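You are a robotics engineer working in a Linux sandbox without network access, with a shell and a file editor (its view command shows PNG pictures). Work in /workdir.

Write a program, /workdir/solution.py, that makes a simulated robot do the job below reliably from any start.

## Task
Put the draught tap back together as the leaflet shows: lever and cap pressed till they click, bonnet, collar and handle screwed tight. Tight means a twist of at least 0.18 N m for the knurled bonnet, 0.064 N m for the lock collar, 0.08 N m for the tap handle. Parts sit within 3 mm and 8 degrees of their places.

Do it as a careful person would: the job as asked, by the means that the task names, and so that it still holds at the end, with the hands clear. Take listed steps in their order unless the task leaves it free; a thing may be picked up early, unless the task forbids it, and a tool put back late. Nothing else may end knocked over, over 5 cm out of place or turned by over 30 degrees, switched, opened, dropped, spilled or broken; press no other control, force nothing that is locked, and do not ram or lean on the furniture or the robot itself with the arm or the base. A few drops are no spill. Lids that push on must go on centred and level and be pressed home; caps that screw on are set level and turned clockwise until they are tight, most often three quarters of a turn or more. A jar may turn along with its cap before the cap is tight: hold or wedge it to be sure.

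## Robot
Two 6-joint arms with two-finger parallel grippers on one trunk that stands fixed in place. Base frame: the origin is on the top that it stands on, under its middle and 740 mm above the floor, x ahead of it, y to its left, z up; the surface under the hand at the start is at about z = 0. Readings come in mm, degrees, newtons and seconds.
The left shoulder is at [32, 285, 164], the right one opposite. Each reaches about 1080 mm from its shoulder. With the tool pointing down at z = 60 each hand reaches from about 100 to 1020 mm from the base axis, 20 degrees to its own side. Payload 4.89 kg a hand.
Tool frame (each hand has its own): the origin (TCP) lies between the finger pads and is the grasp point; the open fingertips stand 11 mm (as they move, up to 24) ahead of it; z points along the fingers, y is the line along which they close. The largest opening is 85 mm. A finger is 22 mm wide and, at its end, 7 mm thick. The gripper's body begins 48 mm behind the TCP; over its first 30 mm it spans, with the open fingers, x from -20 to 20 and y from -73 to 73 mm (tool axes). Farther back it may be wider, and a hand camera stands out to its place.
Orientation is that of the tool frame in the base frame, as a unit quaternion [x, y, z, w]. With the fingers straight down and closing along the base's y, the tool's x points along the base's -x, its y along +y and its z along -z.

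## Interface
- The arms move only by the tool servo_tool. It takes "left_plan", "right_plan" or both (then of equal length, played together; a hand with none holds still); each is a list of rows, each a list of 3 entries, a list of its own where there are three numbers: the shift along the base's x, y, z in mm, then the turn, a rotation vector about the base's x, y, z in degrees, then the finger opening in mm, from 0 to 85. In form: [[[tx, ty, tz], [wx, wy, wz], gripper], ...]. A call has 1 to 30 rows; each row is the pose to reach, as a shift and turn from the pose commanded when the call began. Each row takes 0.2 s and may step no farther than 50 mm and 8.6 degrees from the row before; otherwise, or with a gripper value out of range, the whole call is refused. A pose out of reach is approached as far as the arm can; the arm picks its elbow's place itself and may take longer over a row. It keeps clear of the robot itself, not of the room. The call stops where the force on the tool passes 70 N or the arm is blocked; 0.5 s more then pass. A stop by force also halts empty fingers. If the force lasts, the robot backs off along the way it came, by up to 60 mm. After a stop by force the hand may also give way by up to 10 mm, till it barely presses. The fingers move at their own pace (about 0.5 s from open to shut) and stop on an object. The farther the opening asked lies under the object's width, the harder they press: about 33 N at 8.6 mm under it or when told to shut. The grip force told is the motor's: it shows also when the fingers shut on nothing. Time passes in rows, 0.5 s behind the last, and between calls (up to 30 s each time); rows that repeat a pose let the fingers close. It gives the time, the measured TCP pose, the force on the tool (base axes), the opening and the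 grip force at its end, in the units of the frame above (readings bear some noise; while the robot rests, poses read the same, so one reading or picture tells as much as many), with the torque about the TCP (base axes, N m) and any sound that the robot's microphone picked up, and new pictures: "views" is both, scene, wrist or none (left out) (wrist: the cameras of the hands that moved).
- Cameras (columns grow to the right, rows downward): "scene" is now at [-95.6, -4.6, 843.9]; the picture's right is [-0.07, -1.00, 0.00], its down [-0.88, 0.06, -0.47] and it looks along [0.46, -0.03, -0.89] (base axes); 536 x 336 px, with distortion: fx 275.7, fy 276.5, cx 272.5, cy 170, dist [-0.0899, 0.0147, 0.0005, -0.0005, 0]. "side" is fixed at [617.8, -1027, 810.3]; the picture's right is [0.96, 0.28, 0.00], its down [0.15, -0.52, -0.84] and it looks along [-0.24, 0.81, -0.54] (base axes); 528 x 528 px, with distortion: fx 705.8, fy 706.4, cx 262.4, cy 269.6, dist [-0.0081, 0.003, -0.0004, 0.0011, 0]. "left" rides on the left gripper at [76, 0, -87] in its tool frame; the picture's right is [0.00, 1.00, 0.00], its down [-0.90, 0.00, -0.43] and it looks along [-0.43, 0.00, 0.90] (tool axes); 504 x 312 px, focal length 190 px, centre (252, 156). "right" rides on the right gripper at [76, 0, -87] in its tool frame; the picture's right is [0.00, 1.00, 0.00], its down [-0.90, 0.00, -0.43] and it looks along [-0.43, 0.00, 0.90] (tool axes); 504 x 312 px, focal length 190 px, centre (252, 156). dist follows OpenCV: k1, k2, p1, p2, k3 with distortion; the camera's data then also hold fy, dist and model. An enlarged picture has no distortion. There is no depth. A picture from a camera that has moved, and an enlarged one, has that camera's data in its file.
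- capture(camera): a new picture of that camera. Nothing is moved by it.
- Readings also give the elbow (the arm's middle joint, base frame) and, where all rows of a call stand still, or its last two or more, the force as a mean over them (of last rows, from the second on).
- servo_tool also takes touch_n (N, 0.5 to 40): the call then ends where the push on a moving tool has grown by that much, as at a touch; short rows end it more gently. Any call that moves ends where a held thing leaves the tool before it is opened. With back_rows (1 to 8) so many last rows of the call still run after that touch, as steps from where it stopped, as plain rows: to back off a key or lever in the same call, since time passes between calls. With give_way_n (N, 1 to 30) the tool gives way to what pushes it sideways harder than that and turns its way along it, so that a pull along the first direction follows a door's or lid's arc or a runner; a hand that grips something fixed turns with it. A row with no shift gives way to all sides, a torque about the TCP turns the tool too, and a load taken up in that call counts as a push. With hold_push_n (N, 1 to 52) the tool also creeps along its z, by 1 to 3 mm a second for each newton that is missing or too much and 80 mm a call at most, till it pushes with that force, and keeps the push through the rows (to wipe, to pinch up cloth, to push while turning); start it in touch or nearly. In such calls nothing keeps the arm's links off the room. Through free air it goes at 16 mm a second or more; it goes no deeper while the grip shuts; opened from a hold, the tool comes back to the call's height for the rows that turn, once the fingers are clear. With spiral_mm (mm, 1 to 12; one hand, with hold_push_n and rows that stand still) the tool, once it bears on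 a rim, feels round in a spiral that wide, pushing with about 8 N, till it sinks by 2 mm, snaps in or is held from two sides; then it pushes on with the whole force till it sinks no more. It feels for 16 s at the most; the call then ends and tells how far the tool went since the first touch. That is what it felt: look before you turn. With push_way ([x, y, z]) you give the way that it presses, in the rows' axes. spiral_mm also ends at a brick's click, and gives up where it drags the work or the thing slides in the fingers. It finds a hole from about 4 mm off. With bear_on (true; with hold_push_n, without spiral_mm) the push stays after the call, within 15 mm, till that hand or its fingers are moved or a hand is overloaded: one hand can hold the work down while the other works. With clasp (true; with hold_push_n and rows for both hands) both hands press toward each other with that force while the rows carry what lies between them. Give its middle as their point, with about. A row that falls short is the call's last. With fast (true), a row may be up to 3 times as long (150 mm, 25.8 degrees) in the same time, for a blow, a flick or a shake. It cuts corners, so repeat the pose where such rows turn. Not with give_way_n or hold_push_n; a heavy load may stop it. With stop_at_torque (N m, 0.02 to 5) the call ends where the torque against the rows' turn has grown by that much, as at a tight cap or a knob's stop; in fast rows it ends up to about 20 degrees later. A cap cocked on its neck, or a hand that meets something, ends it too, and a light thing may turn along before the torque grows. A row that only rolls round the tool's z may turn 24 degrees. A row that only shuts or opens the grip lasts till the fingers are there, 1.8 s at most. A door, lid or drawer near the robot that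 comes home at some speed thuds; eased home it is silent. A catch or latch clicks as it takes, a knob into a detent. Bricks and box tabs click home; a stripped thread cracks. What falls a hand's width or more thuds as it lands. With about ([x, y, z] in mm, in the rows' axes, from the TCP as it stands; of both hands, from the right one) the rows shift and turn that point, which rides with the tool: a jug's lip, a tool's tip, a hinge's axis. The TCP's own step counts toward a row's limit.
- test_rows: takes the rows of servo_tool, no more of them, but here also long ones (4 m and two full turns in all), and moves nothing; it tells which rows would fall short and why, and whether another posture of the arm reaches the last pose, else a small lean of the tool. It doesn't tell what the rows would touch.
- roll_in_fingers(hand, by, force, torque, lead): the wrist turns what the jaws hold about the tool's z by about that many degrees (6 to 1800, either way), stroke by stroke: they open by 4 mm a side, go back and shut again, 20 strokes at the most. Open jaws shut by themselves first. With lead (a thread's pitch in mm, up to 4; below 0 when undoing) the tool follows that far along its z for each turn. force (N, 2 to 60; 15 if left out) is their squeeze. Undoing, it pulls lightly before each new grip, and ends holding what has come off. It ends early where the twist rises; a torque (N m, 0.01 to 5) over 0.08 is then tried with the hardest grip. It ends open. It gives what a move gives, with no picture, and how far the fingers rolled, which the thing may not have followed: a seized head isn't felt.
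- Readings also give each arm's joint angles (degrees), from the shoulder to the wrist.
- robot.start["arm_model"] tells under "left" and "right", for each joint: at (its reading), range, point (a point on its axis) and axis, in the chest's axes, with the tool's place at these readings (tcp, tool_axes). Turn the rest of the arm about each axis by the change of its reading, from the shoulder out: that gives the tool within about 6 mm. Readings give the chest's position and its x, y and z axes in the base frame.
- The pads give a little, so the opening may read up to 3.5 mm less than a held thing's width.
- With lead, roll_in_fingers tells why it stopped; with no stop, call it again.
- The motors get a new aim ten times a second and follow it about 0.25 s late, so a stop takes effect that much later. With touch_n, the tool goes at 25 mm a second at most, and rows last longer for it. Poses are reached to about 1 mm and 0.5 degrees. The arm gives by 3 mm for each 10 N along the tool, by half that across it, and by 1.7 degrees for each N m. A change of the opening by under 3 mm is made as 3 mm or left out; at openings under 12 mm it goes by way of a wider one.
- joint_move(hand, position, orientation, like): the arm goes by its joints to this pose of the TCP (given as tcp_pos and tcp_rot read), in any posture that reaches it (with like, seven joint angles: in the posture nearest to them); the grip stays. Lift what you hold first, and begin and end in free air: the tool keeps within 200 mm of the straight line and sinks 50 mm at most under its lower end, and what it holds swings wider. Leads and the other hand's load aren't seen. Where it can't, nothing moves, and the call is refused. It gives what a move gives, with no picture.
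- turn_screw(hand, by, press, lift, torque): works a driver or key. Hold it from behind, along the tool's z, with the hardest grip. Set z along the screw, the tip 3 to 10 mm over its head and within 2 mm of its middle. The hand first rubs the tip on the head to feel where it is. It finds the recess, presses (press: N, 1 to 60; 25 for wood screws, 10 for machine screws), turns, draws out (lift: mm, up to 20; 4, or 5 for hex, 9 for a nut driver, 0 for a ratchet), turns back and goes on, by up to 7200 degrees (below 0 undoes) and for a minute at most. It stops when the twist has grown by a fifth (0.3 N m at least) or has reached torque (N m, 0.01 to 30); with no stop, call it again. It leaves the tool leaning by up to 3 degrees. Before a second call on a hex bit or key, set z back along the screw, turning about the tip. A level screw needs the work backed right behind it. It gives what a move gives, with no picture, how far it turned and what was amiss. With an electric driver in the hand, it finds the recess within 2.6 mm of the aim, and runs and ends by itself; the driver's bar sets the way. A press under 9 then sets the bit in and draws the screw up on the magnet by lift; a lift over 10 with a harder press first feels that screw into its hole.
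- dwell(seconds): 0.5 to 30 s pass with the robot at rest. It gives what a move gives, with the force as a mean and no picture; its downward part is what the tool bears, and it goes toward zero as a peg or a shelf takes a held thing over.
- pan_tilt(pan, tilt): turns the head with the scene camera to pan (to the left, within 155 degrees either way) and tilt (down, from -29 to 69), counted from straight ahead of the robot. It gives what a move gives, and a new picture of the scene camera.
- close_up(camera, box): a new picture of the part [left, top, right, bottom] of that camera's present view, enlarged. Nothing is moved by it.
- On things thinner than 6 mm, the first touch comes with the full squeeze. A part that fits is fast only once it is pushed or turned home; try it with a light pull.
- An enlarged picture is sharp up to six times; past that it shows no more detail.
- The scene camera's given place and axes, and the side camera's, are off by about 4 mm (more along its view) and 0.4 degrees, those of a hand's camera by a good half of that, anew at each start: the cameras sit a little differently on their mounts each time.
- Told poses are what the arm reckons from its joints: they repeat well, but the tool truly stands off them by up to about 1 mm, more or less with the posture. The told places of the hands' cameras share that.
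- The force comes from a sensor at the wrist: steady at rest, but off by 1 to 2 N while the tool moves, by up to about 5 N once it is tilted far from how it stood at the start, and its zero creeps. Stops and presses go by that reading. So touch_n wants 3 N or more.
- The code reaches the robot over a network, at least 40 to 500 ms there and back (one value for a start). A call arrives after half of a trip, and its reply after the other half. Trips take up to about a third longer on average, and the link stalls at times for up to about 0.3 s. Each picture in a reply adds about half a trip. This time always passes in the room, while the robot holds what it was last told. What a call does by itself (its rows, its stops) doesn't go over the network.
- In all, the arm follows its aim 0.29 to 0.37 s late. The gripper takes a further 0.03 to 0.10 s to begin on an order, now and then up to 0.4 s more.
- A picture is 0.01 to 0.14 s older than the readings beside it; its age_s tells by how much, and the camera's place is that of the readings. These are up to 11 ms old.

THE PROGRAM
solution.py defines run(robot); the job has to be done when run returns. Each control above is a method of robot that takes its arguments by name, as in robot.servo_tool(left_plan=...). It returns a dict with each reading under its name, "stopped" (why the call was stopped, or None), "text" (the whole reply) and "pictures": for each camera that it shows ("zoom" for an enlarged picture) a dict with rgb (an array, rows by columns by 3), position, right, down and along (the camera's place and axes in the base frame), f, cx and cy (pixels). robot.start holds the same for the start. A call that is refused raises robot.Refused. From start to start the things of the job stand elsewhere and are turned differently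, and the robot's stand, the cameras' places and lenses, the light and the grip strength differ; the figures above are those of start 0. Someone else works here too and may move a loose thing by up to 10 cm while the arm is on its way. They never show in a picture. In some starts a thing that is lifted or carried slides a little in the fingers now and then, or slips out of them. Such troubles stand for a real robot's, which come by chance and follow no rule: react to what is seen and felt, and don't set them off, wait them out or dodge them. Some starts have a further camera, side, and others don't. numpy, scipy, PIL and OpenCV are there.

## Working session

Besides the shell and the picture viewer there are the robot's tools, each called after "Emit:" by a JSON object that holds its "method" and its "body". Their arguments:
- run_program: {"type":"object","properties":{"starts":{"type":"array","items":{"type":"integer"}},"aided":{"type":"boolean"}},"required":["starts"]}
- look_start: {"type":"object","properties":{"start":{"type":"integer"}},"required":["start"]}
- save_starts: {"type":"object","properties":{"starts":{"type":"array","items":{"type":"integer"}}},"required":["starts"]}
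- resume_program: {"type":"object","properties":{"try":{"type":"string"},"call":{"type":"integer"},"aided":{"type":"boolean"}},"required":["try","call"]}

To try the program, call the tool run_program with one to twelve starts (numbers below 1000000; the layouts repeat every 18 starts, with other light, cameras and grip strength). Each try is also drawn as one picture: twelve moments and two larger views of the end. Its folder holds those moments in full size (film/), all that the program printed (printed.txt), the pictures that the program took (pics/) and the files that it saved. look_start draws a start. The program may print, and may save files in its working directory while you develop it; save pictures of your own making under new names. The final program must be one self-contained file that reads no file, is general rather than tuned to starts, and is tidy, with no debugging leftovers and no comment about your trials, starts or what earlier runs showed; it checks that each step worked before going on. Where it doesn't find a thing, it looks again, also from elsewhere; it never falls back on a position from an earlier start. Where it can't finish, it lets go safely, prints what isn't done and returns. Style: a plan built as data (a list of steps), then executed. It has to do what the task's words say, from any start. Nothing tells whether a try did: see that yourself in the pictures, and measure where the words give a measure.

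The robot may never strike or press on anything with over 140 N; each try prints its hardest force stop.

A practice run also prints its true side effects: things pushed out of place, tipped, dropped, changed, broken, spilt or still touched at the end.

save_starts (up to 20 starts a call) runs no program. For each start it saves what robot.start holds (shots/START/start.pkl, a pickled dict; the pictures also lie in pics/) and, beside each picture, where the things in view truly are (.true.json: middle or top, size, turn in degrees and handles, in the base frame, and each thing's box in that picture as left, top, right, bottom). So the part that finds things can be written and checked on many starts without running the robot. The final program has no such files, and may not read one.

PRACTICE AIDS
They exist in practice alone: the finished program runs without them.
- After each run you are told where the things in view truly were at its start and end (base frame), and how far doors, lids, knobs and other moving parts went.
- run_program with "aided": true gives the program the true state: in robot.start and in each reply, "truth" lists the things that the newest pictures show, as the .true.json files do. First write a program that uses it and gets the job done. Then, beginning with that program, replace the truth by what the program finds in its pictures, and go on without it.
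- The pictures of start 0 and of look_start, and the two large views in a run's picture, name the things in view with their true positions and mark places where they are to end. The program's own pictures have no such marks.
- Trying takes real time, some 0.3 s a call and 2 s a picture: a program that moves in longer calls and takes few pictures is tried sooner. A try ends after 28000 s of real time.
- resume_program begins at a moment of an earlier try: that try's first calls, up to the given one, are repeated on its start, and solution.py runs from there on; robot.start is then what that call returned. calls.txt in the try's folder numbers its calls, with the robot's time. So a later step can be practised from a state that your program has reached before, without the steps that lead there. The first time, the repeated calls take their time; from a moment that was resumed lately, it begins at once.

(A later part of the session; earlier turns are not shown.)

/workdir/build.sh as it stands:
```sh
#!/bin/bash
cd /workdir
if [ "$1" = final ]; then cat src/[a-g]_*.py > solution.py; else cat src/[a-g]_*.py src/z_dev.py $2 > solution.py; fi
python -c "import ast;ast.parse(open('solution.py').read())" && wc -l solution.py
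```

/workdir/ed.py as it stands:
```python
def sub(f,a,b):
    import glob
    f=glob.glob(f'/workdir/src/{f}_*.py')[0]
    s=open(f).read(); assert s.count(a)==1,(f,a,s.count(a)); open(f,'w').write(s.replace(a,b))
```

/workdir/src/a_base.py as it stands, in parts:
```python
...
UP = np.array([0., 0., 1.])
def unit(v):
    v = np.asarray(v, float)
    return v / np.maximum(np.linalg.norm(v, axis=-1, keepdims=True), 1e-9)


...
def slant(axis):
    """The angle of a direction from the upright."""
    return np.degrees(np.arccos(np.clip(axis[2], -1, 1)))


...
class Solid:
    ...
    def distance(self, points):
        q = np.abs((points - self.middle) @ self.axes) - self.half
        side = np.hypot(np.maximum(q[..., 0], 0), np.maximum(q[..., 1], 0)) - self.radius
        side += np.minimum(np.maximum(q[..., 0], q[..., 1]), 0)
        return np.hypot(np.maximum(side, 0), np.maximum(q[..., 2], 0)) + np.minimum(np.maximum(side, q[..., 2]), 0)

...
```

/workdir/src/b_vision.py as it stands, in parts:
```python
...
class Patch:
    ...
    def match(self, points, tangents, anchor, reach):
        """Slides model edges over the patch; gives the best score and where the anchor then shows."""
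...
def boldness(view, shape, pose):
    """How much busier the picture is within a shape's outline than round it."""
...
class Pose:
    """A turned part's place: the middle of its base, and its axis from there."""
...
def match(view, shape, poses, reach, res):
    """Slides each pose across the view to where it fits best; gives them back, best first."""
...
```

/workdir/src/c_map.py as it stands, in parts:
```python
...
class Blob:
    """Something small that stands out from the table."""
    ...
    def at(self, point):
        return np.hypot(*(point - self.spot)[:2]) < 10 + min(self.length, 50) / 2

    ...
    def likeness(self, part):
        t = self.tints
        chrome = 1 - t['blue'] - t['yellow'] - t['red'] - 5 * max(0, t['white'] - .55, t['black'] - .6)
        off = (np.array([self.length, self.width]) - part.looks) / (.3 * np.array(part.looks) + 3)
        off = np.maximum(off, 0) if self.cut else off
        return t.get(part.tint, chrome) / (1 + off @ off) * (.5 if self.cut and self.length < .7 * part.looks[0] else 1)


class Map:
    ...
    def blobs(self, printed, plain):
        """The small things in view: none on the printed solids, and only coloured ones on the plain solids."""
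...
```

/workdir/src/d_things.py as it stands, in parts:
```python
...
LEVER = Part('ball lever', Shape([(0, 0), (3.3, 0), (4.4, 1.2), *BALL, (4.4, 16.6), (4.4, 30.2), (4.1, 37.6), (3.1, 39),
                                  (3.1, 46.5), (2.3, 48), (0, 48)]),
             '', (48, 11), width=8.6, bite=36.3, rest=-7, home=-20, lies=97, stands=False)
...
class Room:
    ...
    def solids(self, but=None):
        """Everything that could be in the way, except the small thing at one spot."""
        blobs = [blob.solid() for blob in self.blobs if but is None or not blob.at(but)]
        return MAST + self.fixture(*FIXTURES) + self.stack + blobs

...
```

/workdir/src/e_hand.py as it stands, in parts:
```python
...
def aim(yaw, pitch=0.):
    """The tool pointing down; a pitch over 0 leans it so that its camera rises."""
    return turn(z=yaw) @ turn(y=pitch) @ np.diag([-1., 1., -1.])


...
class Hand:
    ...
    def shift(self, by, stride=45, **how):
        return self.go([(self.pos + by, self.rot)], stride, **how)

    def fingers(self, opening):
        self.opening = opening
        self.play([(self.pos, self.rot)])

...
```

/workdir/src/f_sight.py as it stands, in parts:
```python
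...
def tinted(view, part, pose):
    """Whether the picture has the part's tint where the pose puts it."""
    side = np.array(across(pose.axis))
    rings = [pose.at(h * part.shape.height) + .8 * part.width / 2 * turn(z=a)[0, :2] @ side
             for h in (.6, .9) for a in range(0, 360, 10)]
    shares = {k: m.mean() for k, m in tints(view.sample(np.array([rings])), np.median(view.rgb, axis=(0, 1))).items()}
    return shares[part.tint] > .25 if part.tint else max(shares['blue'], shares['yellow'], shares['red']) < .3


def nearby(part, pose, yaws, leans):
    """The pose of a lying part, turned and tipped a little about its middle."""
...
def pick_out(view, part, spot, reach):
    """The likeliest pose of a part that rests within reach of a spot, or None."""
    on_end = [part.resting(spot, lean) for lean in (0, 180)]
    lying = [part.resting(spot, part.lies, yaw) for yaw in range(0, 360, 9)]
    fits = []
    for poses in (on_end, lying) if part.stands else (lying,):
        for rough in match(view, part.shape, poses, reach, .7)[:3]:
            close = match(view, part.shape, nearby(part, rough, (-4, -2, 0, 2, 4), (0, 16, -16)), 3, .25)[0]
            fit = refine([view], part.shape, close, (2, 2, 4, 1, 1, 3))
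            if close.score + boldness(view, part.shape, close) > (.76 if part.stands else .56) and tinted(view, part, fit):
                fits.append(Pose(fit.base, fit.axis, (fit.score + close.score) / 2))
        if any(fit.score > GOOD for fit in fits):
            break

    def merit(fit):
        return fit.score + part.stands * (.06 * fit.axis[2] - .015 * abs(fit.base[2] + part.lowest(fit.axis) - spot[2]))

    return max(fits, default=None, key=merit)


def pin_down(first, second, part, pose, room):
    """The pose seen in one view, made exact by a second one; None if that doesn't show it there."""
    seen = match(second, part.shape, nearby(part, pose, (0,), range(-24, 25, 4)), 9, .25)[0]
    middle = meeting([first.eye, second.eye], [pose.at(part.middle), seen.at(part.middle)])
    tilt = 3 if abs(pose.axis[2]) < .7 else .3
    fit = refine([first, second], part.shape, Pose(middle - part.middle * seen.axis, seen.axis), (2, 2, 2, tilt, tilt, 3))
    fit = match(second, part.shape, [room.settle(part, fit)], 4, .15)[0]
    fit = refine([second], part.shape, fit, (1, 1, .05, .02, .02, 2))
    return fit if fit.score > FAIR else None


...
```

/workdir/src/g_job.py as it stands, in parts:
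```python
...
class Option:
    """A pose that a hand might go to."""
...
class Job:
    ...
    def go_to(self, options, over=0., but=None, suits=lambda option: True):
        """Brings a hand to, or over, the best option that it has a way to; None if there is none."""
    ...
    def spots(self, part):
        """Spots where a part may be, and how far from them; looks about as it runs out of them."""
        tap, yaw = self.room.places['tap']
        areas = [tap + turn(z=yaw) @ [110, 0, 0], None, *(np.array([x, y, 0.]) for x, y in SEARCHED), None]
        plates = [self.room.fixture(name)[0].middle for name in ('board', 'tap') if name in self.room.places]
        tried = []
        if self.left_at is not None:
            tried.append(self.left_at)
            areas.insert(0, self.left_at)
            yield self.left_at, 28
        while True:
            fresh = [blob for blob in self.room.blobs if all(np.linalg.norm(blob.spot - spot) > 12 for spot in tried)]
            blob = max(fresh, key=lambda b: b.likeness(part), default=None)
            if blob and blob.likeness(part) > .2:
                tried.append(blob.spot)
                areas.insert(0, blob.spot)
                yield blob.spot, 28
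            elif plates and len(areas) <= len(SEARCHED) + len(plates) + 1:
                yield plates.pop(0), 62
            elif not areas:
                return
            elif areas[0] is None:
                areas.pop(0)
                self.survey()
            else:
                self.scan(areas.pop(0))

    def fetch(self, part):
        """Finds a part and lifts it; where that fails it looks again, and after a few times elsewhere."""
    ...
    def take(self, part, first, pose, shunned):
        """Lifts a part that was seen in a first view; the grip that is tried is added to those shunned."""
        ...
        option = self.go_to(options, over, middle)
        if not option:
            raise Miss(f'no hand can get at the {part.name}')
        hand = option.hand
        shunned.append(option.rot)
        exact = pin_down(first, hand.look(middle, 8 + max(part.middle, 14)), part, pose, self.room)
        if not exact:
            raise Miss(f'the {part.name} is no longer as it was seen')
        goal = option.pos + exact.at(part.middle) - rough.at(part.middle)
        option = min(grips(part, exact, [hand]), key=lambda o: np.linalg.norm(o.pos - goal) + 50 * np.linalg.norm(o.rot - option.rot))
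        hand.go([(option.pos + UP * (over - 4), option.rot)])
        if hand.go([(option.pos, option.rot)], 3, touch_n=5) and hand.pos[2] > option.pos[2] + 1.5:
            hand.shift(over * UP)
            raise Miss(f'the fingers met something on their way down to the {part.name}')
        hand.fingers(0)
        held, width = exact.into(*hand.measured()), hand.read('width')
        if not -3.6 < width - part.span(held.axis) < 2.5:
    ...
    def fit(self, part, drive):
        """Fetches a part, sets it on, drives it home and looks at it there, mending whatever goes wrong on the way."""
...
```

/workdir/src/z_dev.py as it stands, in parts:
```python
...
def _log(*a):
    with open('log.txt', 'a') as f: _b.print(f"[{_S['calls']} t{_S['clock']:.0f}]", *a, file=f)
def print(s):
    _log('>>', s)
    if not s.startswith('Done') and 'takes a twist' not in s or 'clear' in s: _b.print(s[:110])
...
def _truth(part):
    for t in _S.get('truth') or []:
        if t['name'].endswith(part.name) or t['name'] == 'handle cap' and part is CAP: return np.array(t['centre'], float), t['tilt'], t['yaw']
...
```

```bash
cd /workdir && python - <<'EOF'
from ed import sub
sub('f', """    return shares[part.tint] > .25 if part.tint else max(shares['blue'], shares['yellow'], shares['red']) < .3
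""", """    colour = max(shares['blue'], shares['yellow'], shares['red'])
    return {'': colour < .3, 'black': colour + shares['white'] < .3}.get(part.tint, shares.get(part.tint, 0) > .25)
""")
sub('f', "if close.score + boldness(view, part.shape, close) > (.76 if part.stands else .56) and tinted(view, part, fit):",
         "if close.score + 2 * boldness(view, part.shape, close) > .85 and tinted(view, part, fit):")
sub('f', "(.06 * fit.axis[2] -", "(.03 * fit.axis[2] -")
sub('f', """    seen = match(second, part.shape, nearby(part, pose, (0,), range(-24, 25, 4)), 9, .25)[0]
""", """    poses = nearby(part, pose, (0,), range(-24, 25, 4))
    if abs(pose.axis[2]) > .7 and slant(unit(second.eye - pose.base)) > 20:
        poses.append(Pose(poses[0].at(part.shape.height), -poses[0].axis))
    seen = max(match(second, part.shape, poses, 9, .25), key=lambda fit: fit.score + .025 * fit.axis[2])
""")
sub('f', "made exact by a second one; None", "made exact by a second one, which also tells which end is up; None")
sub('g', """        goal = option.pos + exact.at""", """        if exact.axis @ pose.axis < 0 and len(shunned) < 8:
            return self.take(part, first, exact, shunned)
        goal = option.pos + exact.at""")
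# last resort: any small thing, whatever its tint
sub('g', "if blob and blob.likeness(part) > .2:", "if blob and (blob.likeness(part) > .2 or not areas):")
sub('g', """                areas.insert(0, blob.spot)
                yield blob.spot, 28""", """                areas[:0] = [blob.spot] * bool(areas)
                yield blob.spot, 28""")
EOF
cat > x_drop.py <<'EOF'

_fit = Job.fit
def _fit2(job, part, drive):
    rng = _S.setdefault('rng', np.random.default_rng(int(job.robot.start['right_tcp_pos'][0] * 10)))
    if part is not LEVER:
      with suppress(Slip):
        job.left_at = None
        job.fetch(part); hand = job.hand
        spots = np.array([(x, y, 0.) for x in range(160, 420, 30) for y in range(-320, 321, 40) if y * hand.side > -60 and np.hypot(x - 32, abs(y) - 285) > 300])
        room = np.min([s.distance(spots + 8 * UP) for s in job.room.solids()], axis=0)
        pitch = rng.choice([55, -55]); opts = [Option(-r, hand, s + UP * rng.uniform(70, 100), aim(y, pitch), hand.gap) for s, r in zip(spots, room) if r > 60 for y in range(0, 360, 45)]
        job.go_to(opts); hand.part = hand.held = None; hand.fingers(50); hand.shift(40 * UP)
        job.robot.dwell(seconds=3); job.robot.capture(camera=hand.name)
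        _log('dropped', part.name, pitch, hand.pos.round(), _truth(part)); _b.print('dropped', part.name, _truth(part) and _truth(part)[1])
        job.room.blobs.append(Blob(hand.pos * [1, 1, 0] + 9 * UP, 0, *part.looks, False, {t: float(t == part.tint) for t in ('blue', 'yellow', 'red', 'white', 'black')}))
    _fit(job, part, drive)
Job.fit = _fit2
EOF
./build.sh dev x_drop.py
```

```text
1463 solution.py
```

Emit:
{"method": "run_program", "body": {"starts": [54,56,59,61,74,87], "aided": true}}

```text
start 54: the program ran to its end; ended at 843 s after 597 calls; force stops 0; side effects: none; picture: runs/041_start54/film.png
truly, at the start (base frame, mm): ball seat middle [161.0, 24.0, 5.0], turned -77.0 degrees; bearing cup middle [277.0, -256.0, 5.0], turned -168.0 degrees; ball lever middle [352.0, -132.0, 6.0], turned -60.0 degrees; knurled bonnet middle [400.0, 40.0, 9.0], turned -94.0 degrees; lock collar middle [475.0, 87.0, 5.0], turned -102.0 degrees; tap handle middle [525.0, -262.0, 58.0], turned -52.0 degrees; handle cap middle [157.0, -164.0, 10.0], turned -43.0 degrees; tap leaflet middle [618.0, 80.0, 133.0], turned -95.0 degrees; drying board middle [503.0, -235.0, 14.0], turned -52.0 degrees
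truly, at the end (base frame, mm): ball seat middle [325.0, -30.0, 104.0], turned -178.0 degrees; bearing cup middle [325.0, -30.0, 120.0], turned 151.0 degrees; ball lever middle [325.0, -30.0, 123.0], turned -141.0 degrees; knurled bonnet middle [380.0, -280.0, 9.0], turned 161.0 degrees; lock collar middle [475.0, 87.0, 5.0], turned -102.0 degrees; tap handle middle [525.0, -262.0, 58.0], turned -52.0 degrees; handle cap middle [157.0, -164.0, 10.0], turned -43.0 degrees; drying board middle [503.0, -235.0, 14.0], turned -52.0 degrees
dropped ball seat 180
ball seat: the fingers met something on their way down to the ball seat; looking again
dropped bearing cup 0
dropped bonnet 0
bonnet: the bonnet is no longer as it was seen; looking again
bonnet: the fingers closed to 24 mm, not on the bonnet; looking again
bonnet: the bonnet is no longer as it was seen; looking again
bonnet: the fingers closed to 24 mm, not on the bonnet; looking again
bonnet: the bonnet cannot be brought over the tap; trying again
bonnet: the bonnet cannot be brought over the tap; trying again
bonnet: the bonnet cannot be brought over the tap; trying again
bonnet: the bonnet cannot be brought over the tap; trying again
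bonnet: the bonnet cannot be brought over the tap; trying again
bonnet: the bonnet cannot be brought over the tap; trying again
bonnet: the bonnet cannot be brought over the tap; trying again
bonnet: the bonnet cannot be brought over the tap; trying again
bonnet: the bonnet cannot be brought over the tap; trying again
bonnet: the bonnet cannot be brought over the tap; trying again
bonnet: the bonnet cannot be brought over the tap; trying again
bonnet: the bonnet cannot be brought over the tap; trying again
bonnet: the bonnet cannot be brought over the tap; trying again
bonnet: the bonnet cannot be brought over the tap; trying again
Stopped: the bonnet is not in its place. Not done: screw on the bonnet; screw on the lock collar; screw on the

start 56: the program ran to its end; ended at 469 s after 287 calls; force stops 0; side effects: none; picture: runs/041_start56/film.png
truly, at the start (base frame, mm): ball seat middle [141.0, -116.0, 5.0], turned -34.0 degrees; bearing cup middle [262.0, -139.0, 5.0], turned -28.0 degrees; ball lever middle [204.0, -158.0, 6.0], turned -53.0 degrees; knurled bonnet middle [208.0, 43.0, 9.0], turned 18.0 degrees; lock collar middle [468.0, 68.0, 5.0], turned 57.0 degrees; tap handle middle [397.0, -290.0, 58.0], turned -102.0 degrees; handle cap middle [476.0, -39.0, 10.0], turned 35.0 degrees; tap leaflet middle [623.0, -149.0, 133.0], turned -87.0 degrees; drying board middle [404.0, -256.0, 14.0], turned -102.0 degrees
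truly, at the end (base frame, mm): ball seat middle [325.0, -30.0, 103.0], turned 18.0 degrees; bearing cup middle [361.0, -240.0, 5.0], turned -108.0 degrees; ball lever middle [325.0, -30.0, 123.0], turned -141.0 degrees; knurled bonnet middle [208.0, 43.0, 9.0], turned 18.0 degrees; lock collar middle [468.0, 68.0, 5.0], turned 57.0 degrees; tap handle middle [397.0, -290.0, 58.0], turned -102.0 degrees; handle cap middle [476.0, -39.0, 10.0], turned 35.0 degrees; drying board middle [404.0, -256.0, 14.0], turned -102.0 degrees; tap leaflet middle [623.0, -149.0, 133.0], turned -87.0 degrees
dropped ball seat 0
dropped bearing cup 0
bearing cup: no hand can get at the bearing cup; looking again
bearing cup: no hand can get at the bearing cup; looking again
bearing cup: no hand can get at the bearing cup; looking again
bearing cup: no hand can get at the bearing cup; looking again
bearing cup: no hand can get at the bearing cup; looking again
bearing cup: no hand can get at the bearing cup; looking again
bearing cup: no hand can get at the bearing cup; looking again
bearing cup: no hand can get at the bearing cup; looking again
Stopped: the bearing cup cannot be found within reach. Not done: put on the bearing cup; screw on the bonnet;

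start 59: the program ran to its end; ended at 642 s after 412 calls; force stops 0; side effects: none; picture: runs/041_start59/film.png
truly, at the start (base frame, mm): ball seat middle [342.0, -112.0, 5.0], turned 93.0 degrees; bearing cup middle [297.0, -204.0, 5.0], turned -170.0 degrees; ball lever middle [245.0, -306.0, 6.0], turned -94.0 degrees; knurled bonnet middle [422.0, 303.0, 9.0], turned 134.0 degrees; lock collar middle [339.0, 351.0, 5.0], turned 175.0 degrees; tap handle middle [438.0, -173.0, 58.0], turned -86.0 degrees; handle cap middle [181.0, -59.0, 10.0], turned -97.0 degrees; tap leaflet middle [593.0, -17.0, 133.0], turned -89.0 degrees; drying board middle [436.0, -138.0, 14.0], turned -86.0 degrees
truly, at the end (base frame, mm): ball seat middle [325.0, 20.0, 103.0], turned 102.0 degrees; bearing cup middle [325.0, 20.0, 119.0], turned -146.0 degrees; ball lever middle [325.0, 20.0, 122.0], turned 157.0 degrees; knurled bonnet middle [325.0, 20.0, 118.0], turned -162.0 degrees; lock collar middle [339.0, 351.0, 5.0], turned 175.0 degrees; tap handle middle [438.0, -173.0, 58.0], turned -86.0 degrees; handle cap middle [181.0, -59.0, 10.0], turned -97.0 degrees
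dropped ball seat 180
dropped bearing cup 90
bearing cup: the fingers closed to 0 mm, not on the bearing cup; looking again
dropped bonnet 0
Stopped: the lock collar cannot be found within reach. Not done: screw on the lock collar; screw on the handle

start 61: the program ran to its end; ended at 1386 s after 778 calls; force stops 0; side effects: none; picture: runs/041_start61/film.png
truly, at the start (base frame, mm): ball seat middle [390.0, 223.0, 5.0], turned 80.0 degrees; bearing cup middle [435.0, -30.0, 5.0], turned 120.0 degrees; ball lever middle [175.0, -119.0, 6.0], turned -102.0 degrees; knurled bonnet middle [188.0, 50.0, 9.0], turned 158.0 degrees; lock collar middle [482.0, -15.0, 5.0], turned 84.0 degrees; tap handle middle [416.0, -209.0, 58.0], turned -87.0 degrees; handle cap middle [304.0, -186.0, 10.0], turned 33.0 degrees; tap leaflet middle [637.0, 20.0, 133.0], turned -98.0 degrees; drying board middle [415.0, -174.0, 14.0], turned -87.0 degrees
truly, at the end (base frame, mm): ball seat middle [325.0, 20.0, 103.0], turned 140.0 degrees; bearing cup middle [325.0, 20.0, 119.0], turned -175.0 degrees; ball lever middle [325.0, 20.0, 122.0], turned 110.0 degrees; knurled bonnet middle [325.0, 20.0, 118.0], turned -103.0 degrees; lock collar middle [180.0, 80.0, 5.0], turned 16.0 degrees; tap handle middle [416.0, -209.0, 58.0], turned -87.0 degrees; handle cap middle [304.0, -186.0, 10.0], turned 33.0 degrees
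dropped ball seat 180
dropped bearing cup 90
dropped bonnet 0
dropped lock collar 180
lock collar: the lock collar's thread did not take; trying again
lock collar: the lock collar's thread did not take; trying again
lock collar: the lock collar's thread did not take; trying again
lock collar: the lock collar's thread did not take; trying again
lock collar: the lock collar's thread did not take; trying again
lock collar: the lock collar's thread did not take; trying again
lock collar: the lock collar's thread did not take; trying again
lock collar: the lock collar's thread did not take; trying again
lock collar: the lock collar's thread did not take; trying again
lock collar: the lock collar's thread did not take; trying again
lock collar: the lock collar's thread did not take; trying again
lock collar: the lock collar's thread did not take; trying again
lock collar: the lock collar's thread did not take; trying again
lock collar: the lock collar's thread did not take; trying again
Stopped: the lock collar is not in its place. Not done: screw on the lock collar; screw on the handle; press o

start 74: the program ran to its end; ended at 999 s after 537 calls; force stops 0; side effects: none; picture: runs/041_start74/film.png
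truly, at the start (base frame, mm): ball seat middle [141.0, -116.0, 5.0], turned -34.0 degrees; bearing cup middle [262.0, -139.0, 5.0], turned -28.0 degrees; ball lever middle [204.0, -158.0, 6.0], turned -53.0 degrees; knurled bonnet middle [208.0, 43.0, 9.0], turned 18.0 degrees; lock collar middle [468.0, 68.0, 5.0], turned 57.0 degrees; tap handle middle [397.0, -290.0, 58.0], turned -102.0 degrees; handle cap middle [476.0, -39.0, 10.0], turned 35.0 degrees; tap leaflet middle [623.0, -149.0, 133.0], turned -87.0 degrees; drying board middle [404.0, -256.0, 14.0], turned -102.0 degrees
truly, at the end (base frame, mm): ball seat middle [325.0, -30.0, 104.0], turned 47.0 degrees; bearing cup middle [325.0, -30.0, 119.0], turned 40.0 degrees; ball lever middle [325.0, -30.0, 122.0], turned -162.0 degrees; knurled bonnet middle [325.0, -30.0, 118.0], turned 171.0 degrees; lock collar middle [325.0, -30.0, 134.0], turned 178.0 degrees; tap handle middle [325.0, -30.0, 186.0], turned 148.0 degrees; handle cap middle [325.0, -30.0, 236.0], turned -171.0 degrees; drying board middle [404.0, -256.0, 14.0], turned -102.0 degrees; tap leaflet middle [623.0, -149.0, 133.0], turned -87.0 degrees
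dropped ball seat 180
dropped bearing cup 180
dropped bonnet 180
dropped lock collar 0
dropped handle 88
dropped cap 90
Done: move the hands clear.

start 87: the program ran to its end; ended at 823 s after 503 calls; force stops 0; side effects: none; picture: runs/041_start87/film.png
truly, at the start (base frame, mm): ball seat middle [370.0, 54.0, 5.0], turned -28.0 degrees; bearing cup middle [243.0, 68.0, 5.0], turned -21.0 degrees; ball lever middle [222.0, 132.0, 6.0], turned -152.0 degrees; knurled bonnet middle [47.0, 97.0, 9.0], turned -170.0 degrees; lock collar middle [372.0, 168.0, 5.0], turned 64.0 degrees; tap handle middle [291.0, -250.0, 58.0], turned -82.0 degrees; handle cap middle [140.0, -44.0, 10.0], turned -99.0 degrees; tap leaflet middle [537.0, 62.0, 133.0], turned -93.0 degrees
truly, at the end (base frame, mm): ball seat middle [225.0, -30.0, 103.0], turned -179.0 degrees; bearing cup middle [225.0, -30.0, 119.0], turned -94.0 degrees; ball lever middle [225.0, -30.0, 122.0], turned 102.0 degrees; knurled bonnet middle [225.0, -30.0, 118.0], turned -66.0 degrees; lock collar middle [372.0, 168.0, 5.0], turned 64.0 degrees; tap handle middle [291.0, -250.0, 58.0], turned -82.0 degrees; handle cap middle [140.0, -44.0, 10.0], turned -99.0 degrees
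ball seat: the fingers closed to 0 mm, not on the ball seat; looking again
ball lever: it slipped out of the fingers; trying again
dropped bearing cup 0
dropped bonnet 0
bonnet: it slipped out of the fingers; trying again
Stopped: the lock collar cannot be found within reach. Not done: screw on the lock collar; screw on the handle
```

```bash
cd /workdir && ls && wc -l src/* && cat build.sh lg.sh && ls runs | tail -20
```

```text
build.sh
dbg.py
e1.py
e2.py
e3.py
e4.py
e5.py
ed.py
geo.py
h.py
last.py
layouts.pkl
lg.sh
lib0.py
main.py
mont.py
ov.py
pics
runs
shapes.py
shots
solution.py
src
start0
t1.py
t10.py
t11.py
t12.py
t13.py
t14.py
t15.py
t16.py
t17.py
t18.py
t19.py
t2.py
t20.py
t21.py
t22.py
t23.py
t24.py
t25.py
t26.py
t27.py
t28.py
t29.py
t3.py
t30.py
t31.py
t32.py
t33.py
t34.py
t4.py
t5.py
t6.py
t7.py
t8.py
t9.py
v
vis0.py
x_drop.py
x_flex.py
x_flip.py
x_self.py
x_shapes.py
   65 src/a_base.py
  214 src/b_vision.py
  115 src/c_map.py
  142 src/d_things.py
  220 src/e_hand.py
   78 src/f_sight.py
  524 src/g_job.py
   88 src/z_dev.py
 1446 total
#!/bin/bash
cd /workdir
if [ "$1" = final ]; then cat src/[a-g]_*.py > solution.py; else cat src/[a-g]_*.py src/z_dev.py $2 > solution.py; fi
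python -c "import ast;ast.parse(open('solution.py').read())" && wc -l solution.py
#!/bin/bash
d=$(ls -d runs/*start$1 | tail -1); cut -c1-${3:-150} $d/log.txt | grep -v ">> Done\|twist 320 False" | sed -n "${2:-1,200}p"
038_start48
038_start50
038_start53
039_start54
039_start56
039_start59
039_start61
039_start67
039_start69
040_start72
040_start74
040_start77
040_start85
040_start87
041_start54
041_start56
041_start59
041_start61
041_start74
041_start87
```

```bash
cd /workdir && cat src/a_base.py src/b_vision.py src/c_map.py
```

```text
"""Puts a draught tap back together: seat, lever, cup, bonnet, collar, handle and cap, in the leaflet's order.

Lengths are in mm, angles in degrees, forces in N and torques in N m, all in the robot's base frame.
"""
from contextlib import suppress
from dataclasses import dataclass
from itertools import product

import cv2
import numpy as np
from scipy.ndimage import gaussian_filter1d
from scipy.optimize import least_squares
from scipy.spatial.transform import Rotation as Rot

# ---------------------------------------------------------------- geometry

UP = np.array([0., 0., 1.])


def unit(v):
    v = np.asarray(v, float)
    return v / np.maximum(np.linalg.norm(v, axis=-1, keepdims=True), 1e-9)


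def across(axis):
    """Two unit vectors square to an axis and to each other."""
    a = unit(np.cross(axis, np.eye(3)[np.argmin(np.abs(axis))]))
    return a, np.cross(axis, a)


def turn(x=0., y=0., z=0.):
    """The matrix of a rotation vector."""
    return Rot.from_rotvec([x, y, z], degrees=True).as_matrix()


def slant(axis):
    """The angle of a direction from the upright."""
    return np.degrees(np.arccos(np.clip(axis[2], -1, 1)))


def bearing(v):
    return np.degrees(np.arctan2(v[1], v[0]))


class Solid:
    """A block, swollen sideways by a radius; with no width and no depth it is a cylinder."""

    def __init__(self, middle, half, radius=0., axes=np.eye(3)):
        self.middle, self.half, self.radius, self.axes = np.array(middle, float), np.array(half, float), radius, axes

    def placed(self, origin, yaw):
        return Solid(origin + turn(z=yaw) @ self.middle, self.half, self.radius, turn(z=yaw) @ self.axes)

    def distance(self, points):
        q = np.abs((points - self.middle) @ self.axes) - self.half
        side = np.hypot(np.maximum(q[..., 0], 0), np.maximum(q[..., 1], 0)) - self.radius
        side += np.minimum(np.maximum(q[..., 0], q[..., 1]), 0)
        return np.hypot(np.maximum(side, 0), np.maximum(q[..., 2], 0)) + np.minimum(np.maximum(side, q[..., 2]), 0)

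    def corners(self):
        ring = [turn(z=a)[0] * self.radius for a in range(0, 360, 30)]
        local = [np.multiply(signs, self.half) + r for signs in product((-1, 1), repeat=3) for r in ring]
        return self.middle + np.array(local) @ self.axes.T


# ---------------------------------------------------------------- vision

FAIR, GOOD = .22, .42   # how well a shape's edges must fit a picture


class View:
    """A picture with its camera; mount is the camera's error (mm and degrees, in its own axes)."""

    def __init__(self, pic, mount=np.zeros(6)):
        self.pic, self.rgb, self.dist = pic, np.ascontiguousarray(pic['rgb']), pic.get('dist')
        told = np.array([pic['right'], pic['down'], pic['along']], float).T
        self.eye = np.array(pic['position'], float) + told @ mount[:3]
        self.axes = told @ Rot.from_rotvec(mount[3:], degrees=True).as_matrix()
        self.f = np.array([pic['f'], pic.get('fy', pic['f'])], float)
        self.c, self.veils = np.array([pic['cx'], pic['cy']], float), []
        self.clear = np.pad(np.ones(np.subtract(self.rgb.shape[:2], 6), np.uint8), 3)

    def hide(self, solids):
        """Leaves out what the picture shows of these solids."""
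        for solid in solids:
            cv2.fillConvexPoly(self.clear, cv2.convexHull(self.project(solid.corners()).clip(-9999, 9999).astype(np.int32)), 0)

    def pixel(self, point):
        """The length that a pixel covers at a point."""
        return np.linalg.norm(self.eye - point) / self.f[0]

    def project(self, points):
        q = (np.asarray(points, float) - self.eye) @ self.axes
        xy = q[..., :2] / np.maximum(q[..., 2:], 1e-3)
        if self.dist is not None:
            r2 = np.minimum((xy ** 2).sum(-1, keepdims=True), 2.5)
            xy = xy * (1 + self.dist[0] * r2 + self.dist[1] * r2 ** 2)
        return self.c + self.f * xy

    def sees(self, points):
        uv = self.project(points).clip(0, np.array(self.rgb.shape[1::-1]) - 1).astype(int)
        return self.clear[uv[..., 1], uv[..., 0]] > 0

    def sample(self, points):
        uv = (self.project(points) - .5).astype(np.float32)
        return cv2.remap(self.rgb, uv[..., 0], uv[..., 1], cv2.INTER_LINEAR, borderMode=cv2.BORDER_REPLICATE)

    def onto(self, points, origin, normal=UP):
        """Where the lines of sight through the points meet a plane."""
        d = np.asarray(points, float) - self.eye
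        return self.eye + d * (((origin - self.eye) @ normal) / (d @ normal))[..., None]


class Shape:
    """A turned part, given by its closed outline of (radius, height), anticlockwise."""

    def __init__(self, outline, faint=()):
        self.p = np.array(outline, float)
        self.step = np.roll(self.p, -1, 0) - self.p
        self.normal = unit(self.step[:, ::-1] * [1, -1])
        self.sharp = (self.normal * np.roll(self.normal, 1, 0)).sum(1) < .88
        self.sharp[list(faint)] = False
        self.radius, self.low, self.height = self.p[:, 0].max(), self.p[:, 1].min(), self.p[:, 1].max()
        solid = np.zeros((int((self.height - self.low) * 10) + 9, int(self.radius * 10) + 5), np.uint8)
        cv2.fillPoly(solid, [np.round((self.p - [0, self.low - .4]) * 10).astype(np.int32)], 1)
        self.solid = cv2.erode(solid, np.ones((3, 3), np.uint8)) > 0

    def edges(self, base, axis, eye, gap=.6):
        """Points and tangents of the creases and outlines that show from the eye."""
        frame = np.array([*across(axis), axis])
        e = frame @ (eye - base)
        far, toward = np.hypot(e[0], e[1]) + 1e-6, np.arctan2(e[1], e[0])
        offset = self.normal[:, 1] * (e[2] - self.p[:, 1]) - self.normal[:, 0] * self.p[:, 0]
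        points, tangents = [], []
        for i, (r, z) in enumerate(self.p):
            t = np.linspace(0, 2 * np.pi, int(2 * np.pi * r / gap), endpoint=False)
            front = [self.normal[k, 0] * far * np.cos(t - toward) + offset[k] > 0 for k in (i - 1, i)]
            t = t[(front[0] != front[1]) | (self.sharp[i] & front[0])]
            points.append(np.c_[r * np.cos(t), r * np.sin(t), z + 0 * t])
            tangents.append(np.c_[-np.sin(t), np.cos(t), 0 * t])
            if r + self.step[i, 0] / 2 > .5 and abs(offset[i]) < abs(self.normal[i, 0]) * far:
                n = max(1, int(np.linalg.norm(self.step[i]) / gap))
                line = self.p[i] + np.outer((np.arange(n) + .5) / n, self.step[i])
                for t in toward + np.arccos(-offset[i] / (self.normal[i, 0] * far)) * np.array([1, -1]):
                    side = np.array([[np.cos(t), np.sin(t), 0], [0, 0, 1]])
                    points.append(line @ side)
                    tangents.append(np.tile(unit(self.step[i]) @ side, (n, 1)))
        points, tangents = np.vstack(points), np.vstack(tangents)
        ray = points[:, None] + unit(e - points)[:, None] * np.arange(.5, 45, .7)[:, None]
        col = np.minimum(np.hypot(ray[..., 0], ray[..., 1]) * 10 + .5, self.solid.shape[1] - 1).astype(int)
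        row = np.clip((ray[..., 2] - self.low + .45) * 10, 0, self.solid.shape[0] - 1).astype(int)
        shown = ~self.solid[row, col].any(1)
        return base + points[shown] @ frame, tangents[shown] @ frame


class Patch:
    """The edge directions in a picture round a point, on a plane that faces the camera."""

    def __init__(self, view, centre, half, res):
        self.view, self.centre, self.res, self.n = view, np.asarray(centre, float), res, int(half / res)
        self.normal = unit(view.eye - centre)
        self.basis = np.array(across(self.normal))
        ticks = np.arange(-self.n, self.n + 1) * res
        grid = self.centre + np.stack(np.meshgrid(ticks, ticks), -1) @ self.basis
        blur = max(res, .7 * view.pixel(centre))
        log = cv2.GaussianBlur(np.log(view.sample(grid).astype(np.float32) + 12), (0, 0), blur / res)
        gx, gy = cv2.Sobel(log, -1, 1, 0) * (blur / res / 8), cv2.Sobel(log, -1, 0, 1) * (blur / res / 8)
        size = np.sqrt((gx * gx + gy * gy).mean(2)) + 1e-6
        weight = view.sees(grid) / (size * (size + .04))
        self.field = ((gy * gy - gx * gx).mean(2) * weight, -2 * (gx * gy).mean(2) * weight)

    def flat(self, points):
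        return (self.view.onto(points, self.centre, self.normal) - self.centre) @ self.basis.T / self.res

    def match(self, points, tangents, anchor, reach):
        """Slides model edges over the patch; gives the best score and where the anchor then shows."""
        at = self.flat(points)
        d = self.flat(points + .1 * tangents) - at
        twice, at = 2 * np.arctan2(d[:, 1], d[:, 0]), at - self.flat(anchor)
        m = int(np.abs(at).max()) + 2
        cell, part = np.floor(at).astype(int) + m, at - np.floor(at)
        score = 0
        for field, value in zip(self.field, (np.cos(twice), np.sin(twice))):
            kernel = np.zeros((2 * m + 1, 2 * m + 1), np.float32)
            for dx, dy in np.ndindex(2, 2):
                share = np.abs((1 - dx - part[:, 0]) * (1 - dy - part[:, 1]))
                np.add.at(kernel, (cell[:, 1] + dy, cell[:, 0] + dx), share * value / len(at))
            score = score + cv2.filter2D(field.astype(np.float32), -1, kernel, borderType=cv2.BORDER_CONSTANT)
        k = min(self.n, int(reach / self.res))
        score = score[self.n - k:self.n + k + 1, self.n - k:self.n + k + 1]
        y, x = np.unravel_index(score.argmax(), score.shape)
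        return float(score[y, x]), self.centre + (np.array([x, y]) - k) * self.res @ self.basis


def boldness(view, shape, pose):
    """How much busier the picture is within a shape's outline than round it."""
    patch = Patch(view, pose.at(shape.height / 2), np.hypot(shape.radius, shape.height / 2) + 7, .25)
    ring = np.array([turn(z=a)[0, :2] for a in range(0, 360, 20)]) @ across(pose.axis)
    rings = [(patch.flat(pose.at(h) + r * ring) + patch.n).astype(np.int32) for r, h in shape.p]
    busy = np.hypot(*patch.field)
    outside = np.ones(busy.shape, np.uint8)
    for pair in zip(rings, rings[1:]):
        cv2.fillConvexPoly(outside, cv2.convexHull(np.vstack(pair)), 0)
    away = cv2.distanceTransform(outside, cv2.DIST_L2, 3) * patch.res
    return busy[away == 0].mean() - busy[(away > 1.5) & (away < 5)].mean()


def snap(view, points, tangents, reach):
    """The picture's nearest edge beside each model point: its place, the way across it and its weight."""
    normals = unit(np.cross(tangents, view.eye - points))
    blur = max(.08, .7 * view.pixel(points[0]))
    s = np.arange(-reach - 3 * blur, reach + 3 * blur, .03)
    line = points[:, None] + normals[:, None] * s[:, None]
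    log = sum(np.log(view.sample(line + tangents[:, None] * t).astype(np.float32) + 12) for t in (-.25, 0, .25)) / 3
    slope = np.linalg.norm(gaussian_filter1d(log, blur / .03, axis=1, order=1), axis=2) * blur / .03
    strength = slope / (slope + .06) * ((slope >= np.roll(slope, 1, 1)) & (slope > np.roll(slope, -1, 1)))
    best = (strength * np.exp(-(s / reach) ** 2) * (np.abs(s) < reach)).argmax(1)
    each = np.arange(len(points))
    clear = np.all([view.sees(points)] + [veil.distance(points) > 0 for veil in view.veils], axis=0)
    return line[each, best], normals, strength[each, best] * clear


@dataclass
class Pose:
    """A turned part's place: the middle of its base, and its axis from there."""
    base: np.ndarray
    axis: np.ndarray
    score: float = 0.

    def at(self, height):
        return self.base + height * self.axis

    def out_of(self, pos, rot):
        return Pose(pos + rot @ self.base, rot @ self.axis, self.score)

    def into(self, pos, rot):
        return Pose((self.base - pos) @ rot, self.axis @ rot, self.score)


def match(view, shape, poses, reach, res):
    """Slides each pose across the view to where it fits best; gives them back, best first."""
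    middle = (shape.low + shape.height) / 2
    half = reach + np.hypot(shape.radius, shape.height - middle) + 3
    patch, found = Patch(view, poses[0].at(middle), half, res), []
    for pose in poses:
        anchor = pose.at(middle)
        score, seen = patch.match(*shape.edges(pose.base, pose.axis, view.eye), anchor, reach)
        found.append(Pose(pose.base + view.onto(seen, anchor) - anchor, pose.axis, score))
    return sorted(found, key=lambda pose: -pose.score)


def refine(views, shape, pose, spread, frame=np.eye(3)):
    """Fits a pose to the views' edges; spread tells how far it may shift along and turn about the frame's axes."""
    middle, x = (shape.low + shape.height) / 2, np.zeros(6)

    def changed(y):
        axis = turn(*frame @ y[3:]) @ pose.axis
        return pose.at(middle) + frame @ y[:3] - middle * axis, axis

    for reach in (.8, .5, .3):
        base, axis = changed(x)
        edges = [shape.edges(base, axis, view.eye) for view in views]
        seen = [(points, *snap(view, points, tangents, reach)) for view, (points, tangents) in zip(views, edges)]
        points, found, normals, weight = (np.concatenate(a) for a in zip(*seen))

        def miss(y):
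            b, a = changed(y)
            return ((b + Rot.from_rotvec(np.cross(axis, a)).apply(points - base) - found) * normals).sum(1)

        x = least_squares(lambda y: np.r_[miss(y) * weight / .15, 3 * y / spread], x, loss='soft_l1').x
    return Pose(*changed(x), float((weight * np.exp(-(miss(x) / .2) ** 2)).mean()))


def meeting(eyes, points):
    """The point nearest to the lines of sight from the eyes through the points."""
    sideways = [np.eye(3) - np.outer(d, d) for d in unit(np.subtract(points, eyes))]
    return np.linalg.solve(sum(sideways), sum(m @ eye for m, eye in zip(sideways, eyes)))


def tints(pixels, ground):
    """Which pixels have which tint, given the colour of the table."""
    r, g, b = np.moveaxis(pixels + np.float32(4), -1, 0)
    light, grey = (r + g + b) / (np.sum(ground) + 12), np.maximum(r, b) < 1.4 * np.minimum(r, b)
    return {'blue': (b > 1.7 * r) & (b > 1.25 * g), 'yellow': (r > 1.7 * b) & (g > 1.4 * b) & (r > g), 'red': r > 1.8 * g,
            'white': grey & (light > 1.1), 'black': grey & (light < .65)}


@dataclass
class Blob:
    """Something small that stands out from the table."""
    spot: np.ndarray
    yaw: float
    length: float
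    width: float
    cut: bool
    tints: dict

    def at(self, point):
        return np.hypot(*(point - self.spot)[:2]) < 10 + min(self.length, 50) / 2

    def solid(self):
        if self.spot[2] > 40:
            return Solid(self.spot * [1, 1, 0] + 53 * UP, (0, 0, 53), 14)
        return Solid(self.spot, ((self.length - self.width) / 2, 0, 9), self.width / 2, turn(z=self.yaw))

    def likeness(self, part):
        t = self.tints
        chrome = 1 - t['blue'] - t['yellow'] - t['red'] - 5 * max(0, t['white'] - .55, t['black'] - .6)
        off = (np.array([self.length, self.width]) - part.looks) / (.3 * np.array(part.looks) + 3)
        off = np.maximum(off, 0) if self.cut else off
        return t.get(part.tint, chrome) / (1 + off @ off) * (.5 if self.cut and self.length < .7 * part.looks[0] else 1)


class Map:
    """Views from one eye, laid flat on the table with one cell for each mm."""
    CORNER, SIZE = np.array([-120., -620.]), (880, 1240)

    def __init__(self, views):
        self.view = views[0]
        cells = np.dstack([*np.indices(self.SIZE) + self.CORNER[:, None, None], np.zeros(self.SIZE)])
        self.rgb, self.seen = np.zeros((*self.SIZE, 3), np.uint8), np.zeros(self.SIZE, bool)
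        for view in views:
            seen = view.sees(cells)
            self.rgb[seen] = view.sample(cells)[seen]
            self.seen |= seen
        r, g, b = np.log(cv2.GaussianBlur(self.rgb.astype(np.float32), (0, 0), 1.2) + 12).transpose(2, 0, 1)
        green, warm = g - (r + b) / 2, r - b
        table = self.seen & (green > .07)
        off = np.hypot((green - np.median(green[table])) / .12, (warm - np.median(warm[table])) / .4)
        self.foreign = np.clip(2.5 * off - 1, 0, 1) * self.seen

    def cells(self, points):
        return self.view.onto(points, 0 * UP)[..., :2] - self.CORNER

    def bare(self, point):
        """Whether the bare table shows all round a point."""
        row, col = np.maximum(self.cells(point).astype(int), 12)
        box = np.s_[row - 12:row + 12, col - 12:col + 12]
        return self.seen[box].sum() == 24 * 24 and self.foreign[box].mean() < .05

    def cover(self, solids, shape=SIZE, offset=0, scale=1):
        """The cells that solids hide from the eye."""
        mask = np.zeros(shape, np.uint8)
        for solid in solids:
            corners = solid.corners()
            corners[:, 2] = np.minimum(corners[:, 2], self.view.eye[2] - 60)
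            hull = cv2.convexHull(((self.cells(corners) + offset)[:, ::-1] * 4 / scale).astype(np.int32))
            cv2.fillConvexPoly(mask, hull, 1, shift=2)
        return mask

    def find(self, model, yaws, reach, taken):
        """Where a model's outline best parts the table from what stands on it; gives its place and yaw."""
        origin, near = np.r_[self.CORNER + np.array(self.SIZE) / 2, 0], np.inf
        for scale in (4, 2):
            foreign = cv2.resize(self.foreign, None, fx=1 / scale, fy=1 / scale, interpolation=cv2.INTER_AREA)
            spots = np.dstack(np.indices(foreign.shape)) * scale + self.CORNER + (scale - 1) / 2
            allowed = np.linalg.norm(spots - origin[:2], axis=2) < near
            allowed &= self.cover(taken, foreign.shape, scale=scale) == 0
            n, band, tries = np.array(reach) // scale, np.ones((7, 7), np.uint8), []
            for yaw in yaws:
                solids = [solid.placed(origin, yaw) for solid in model]
                mask = self.cover(solids, tuple(2 * n + 1), n * scale - self.cells(origin), scale)
                inner, outer = mask - cv2.erode(mask, band), cv2.dilate(mask, band) - mask
                kernel = (inner / inner.sum() - outer / outer.sum()).astype(np.float32)
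                score = cv2.filter2D(foreign, -1, kernel) * allowed
                tries.append((score.max(), yaw, *spots[np.unravel_index(score.argmax(), score.shape)]))
            score, yaw, *place = max(tries)
            origin, near, yaws = np.array([*place, 0.]), 25, yaw + np.arange(-5, 5.5)
        return (origin, yaw) if score > .5 else None

    def blobs(self, printed, plain):
        """The small things in view: none on the printed solids, and only coloured ones on the plain solids."""
        grow = np.ones((11, 11), np.uint8)
        blind = cv2.dilate(self.cover(printed) | ~self.seen, grow) > 0
        covered = blind | (cv2.dilate(self.cover(plain), grow) > 0)
        colours = tints(self.rgb, 0)
        coloured = (colours['blue'] | colours['yellow'] | colours['red']) & ~blind
        mask = ((self.foreign > .5) & ~covered | coloured).astype(np.uint8)
        _, labels, stats, middles = cv2.connectedComponentsWithStats(cv2.morphologyEx(mask, cv2.MORPH_CLOSE, grow[:3, :3]))
        found = []
        for i, (col, row, w, h, area) in enumerate(stats):
            box = np.s_[max(0, row - 9):row + h + 9, max(0, col - 9):col + w + 9]
            own, table = labels[box] == i, (self.foreign[box] < .5) & self.seen[box]
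            if i == 0 or not 50 < area < 5000 or not table.any():
                continue
            _, sides, angle = cv2.minAreaRect(np.argwhere(own).astype(np.float32))
            shares = {k: m.mean() for k, m in tints(self.rgb[box][own], np.median(self.rgb[box][table], axis=0)).items()}
            spot = self.view.onto(np.r_[middles[i][::-1] + self.CORNER, 0], UP * (64 if shares['red'] > .5 else 9))
            cut = cv2.dilate(covered[box].astype(np.uint8), grow[:3, :3])[own].any()
            if max(sides) < (200 if shares['red'] > .5 else 80):
                found.append(Blob(spot, angle + 90 * (sides[1] > sides[0]), max(sides), min(sides), cut, shares))
        return found
```

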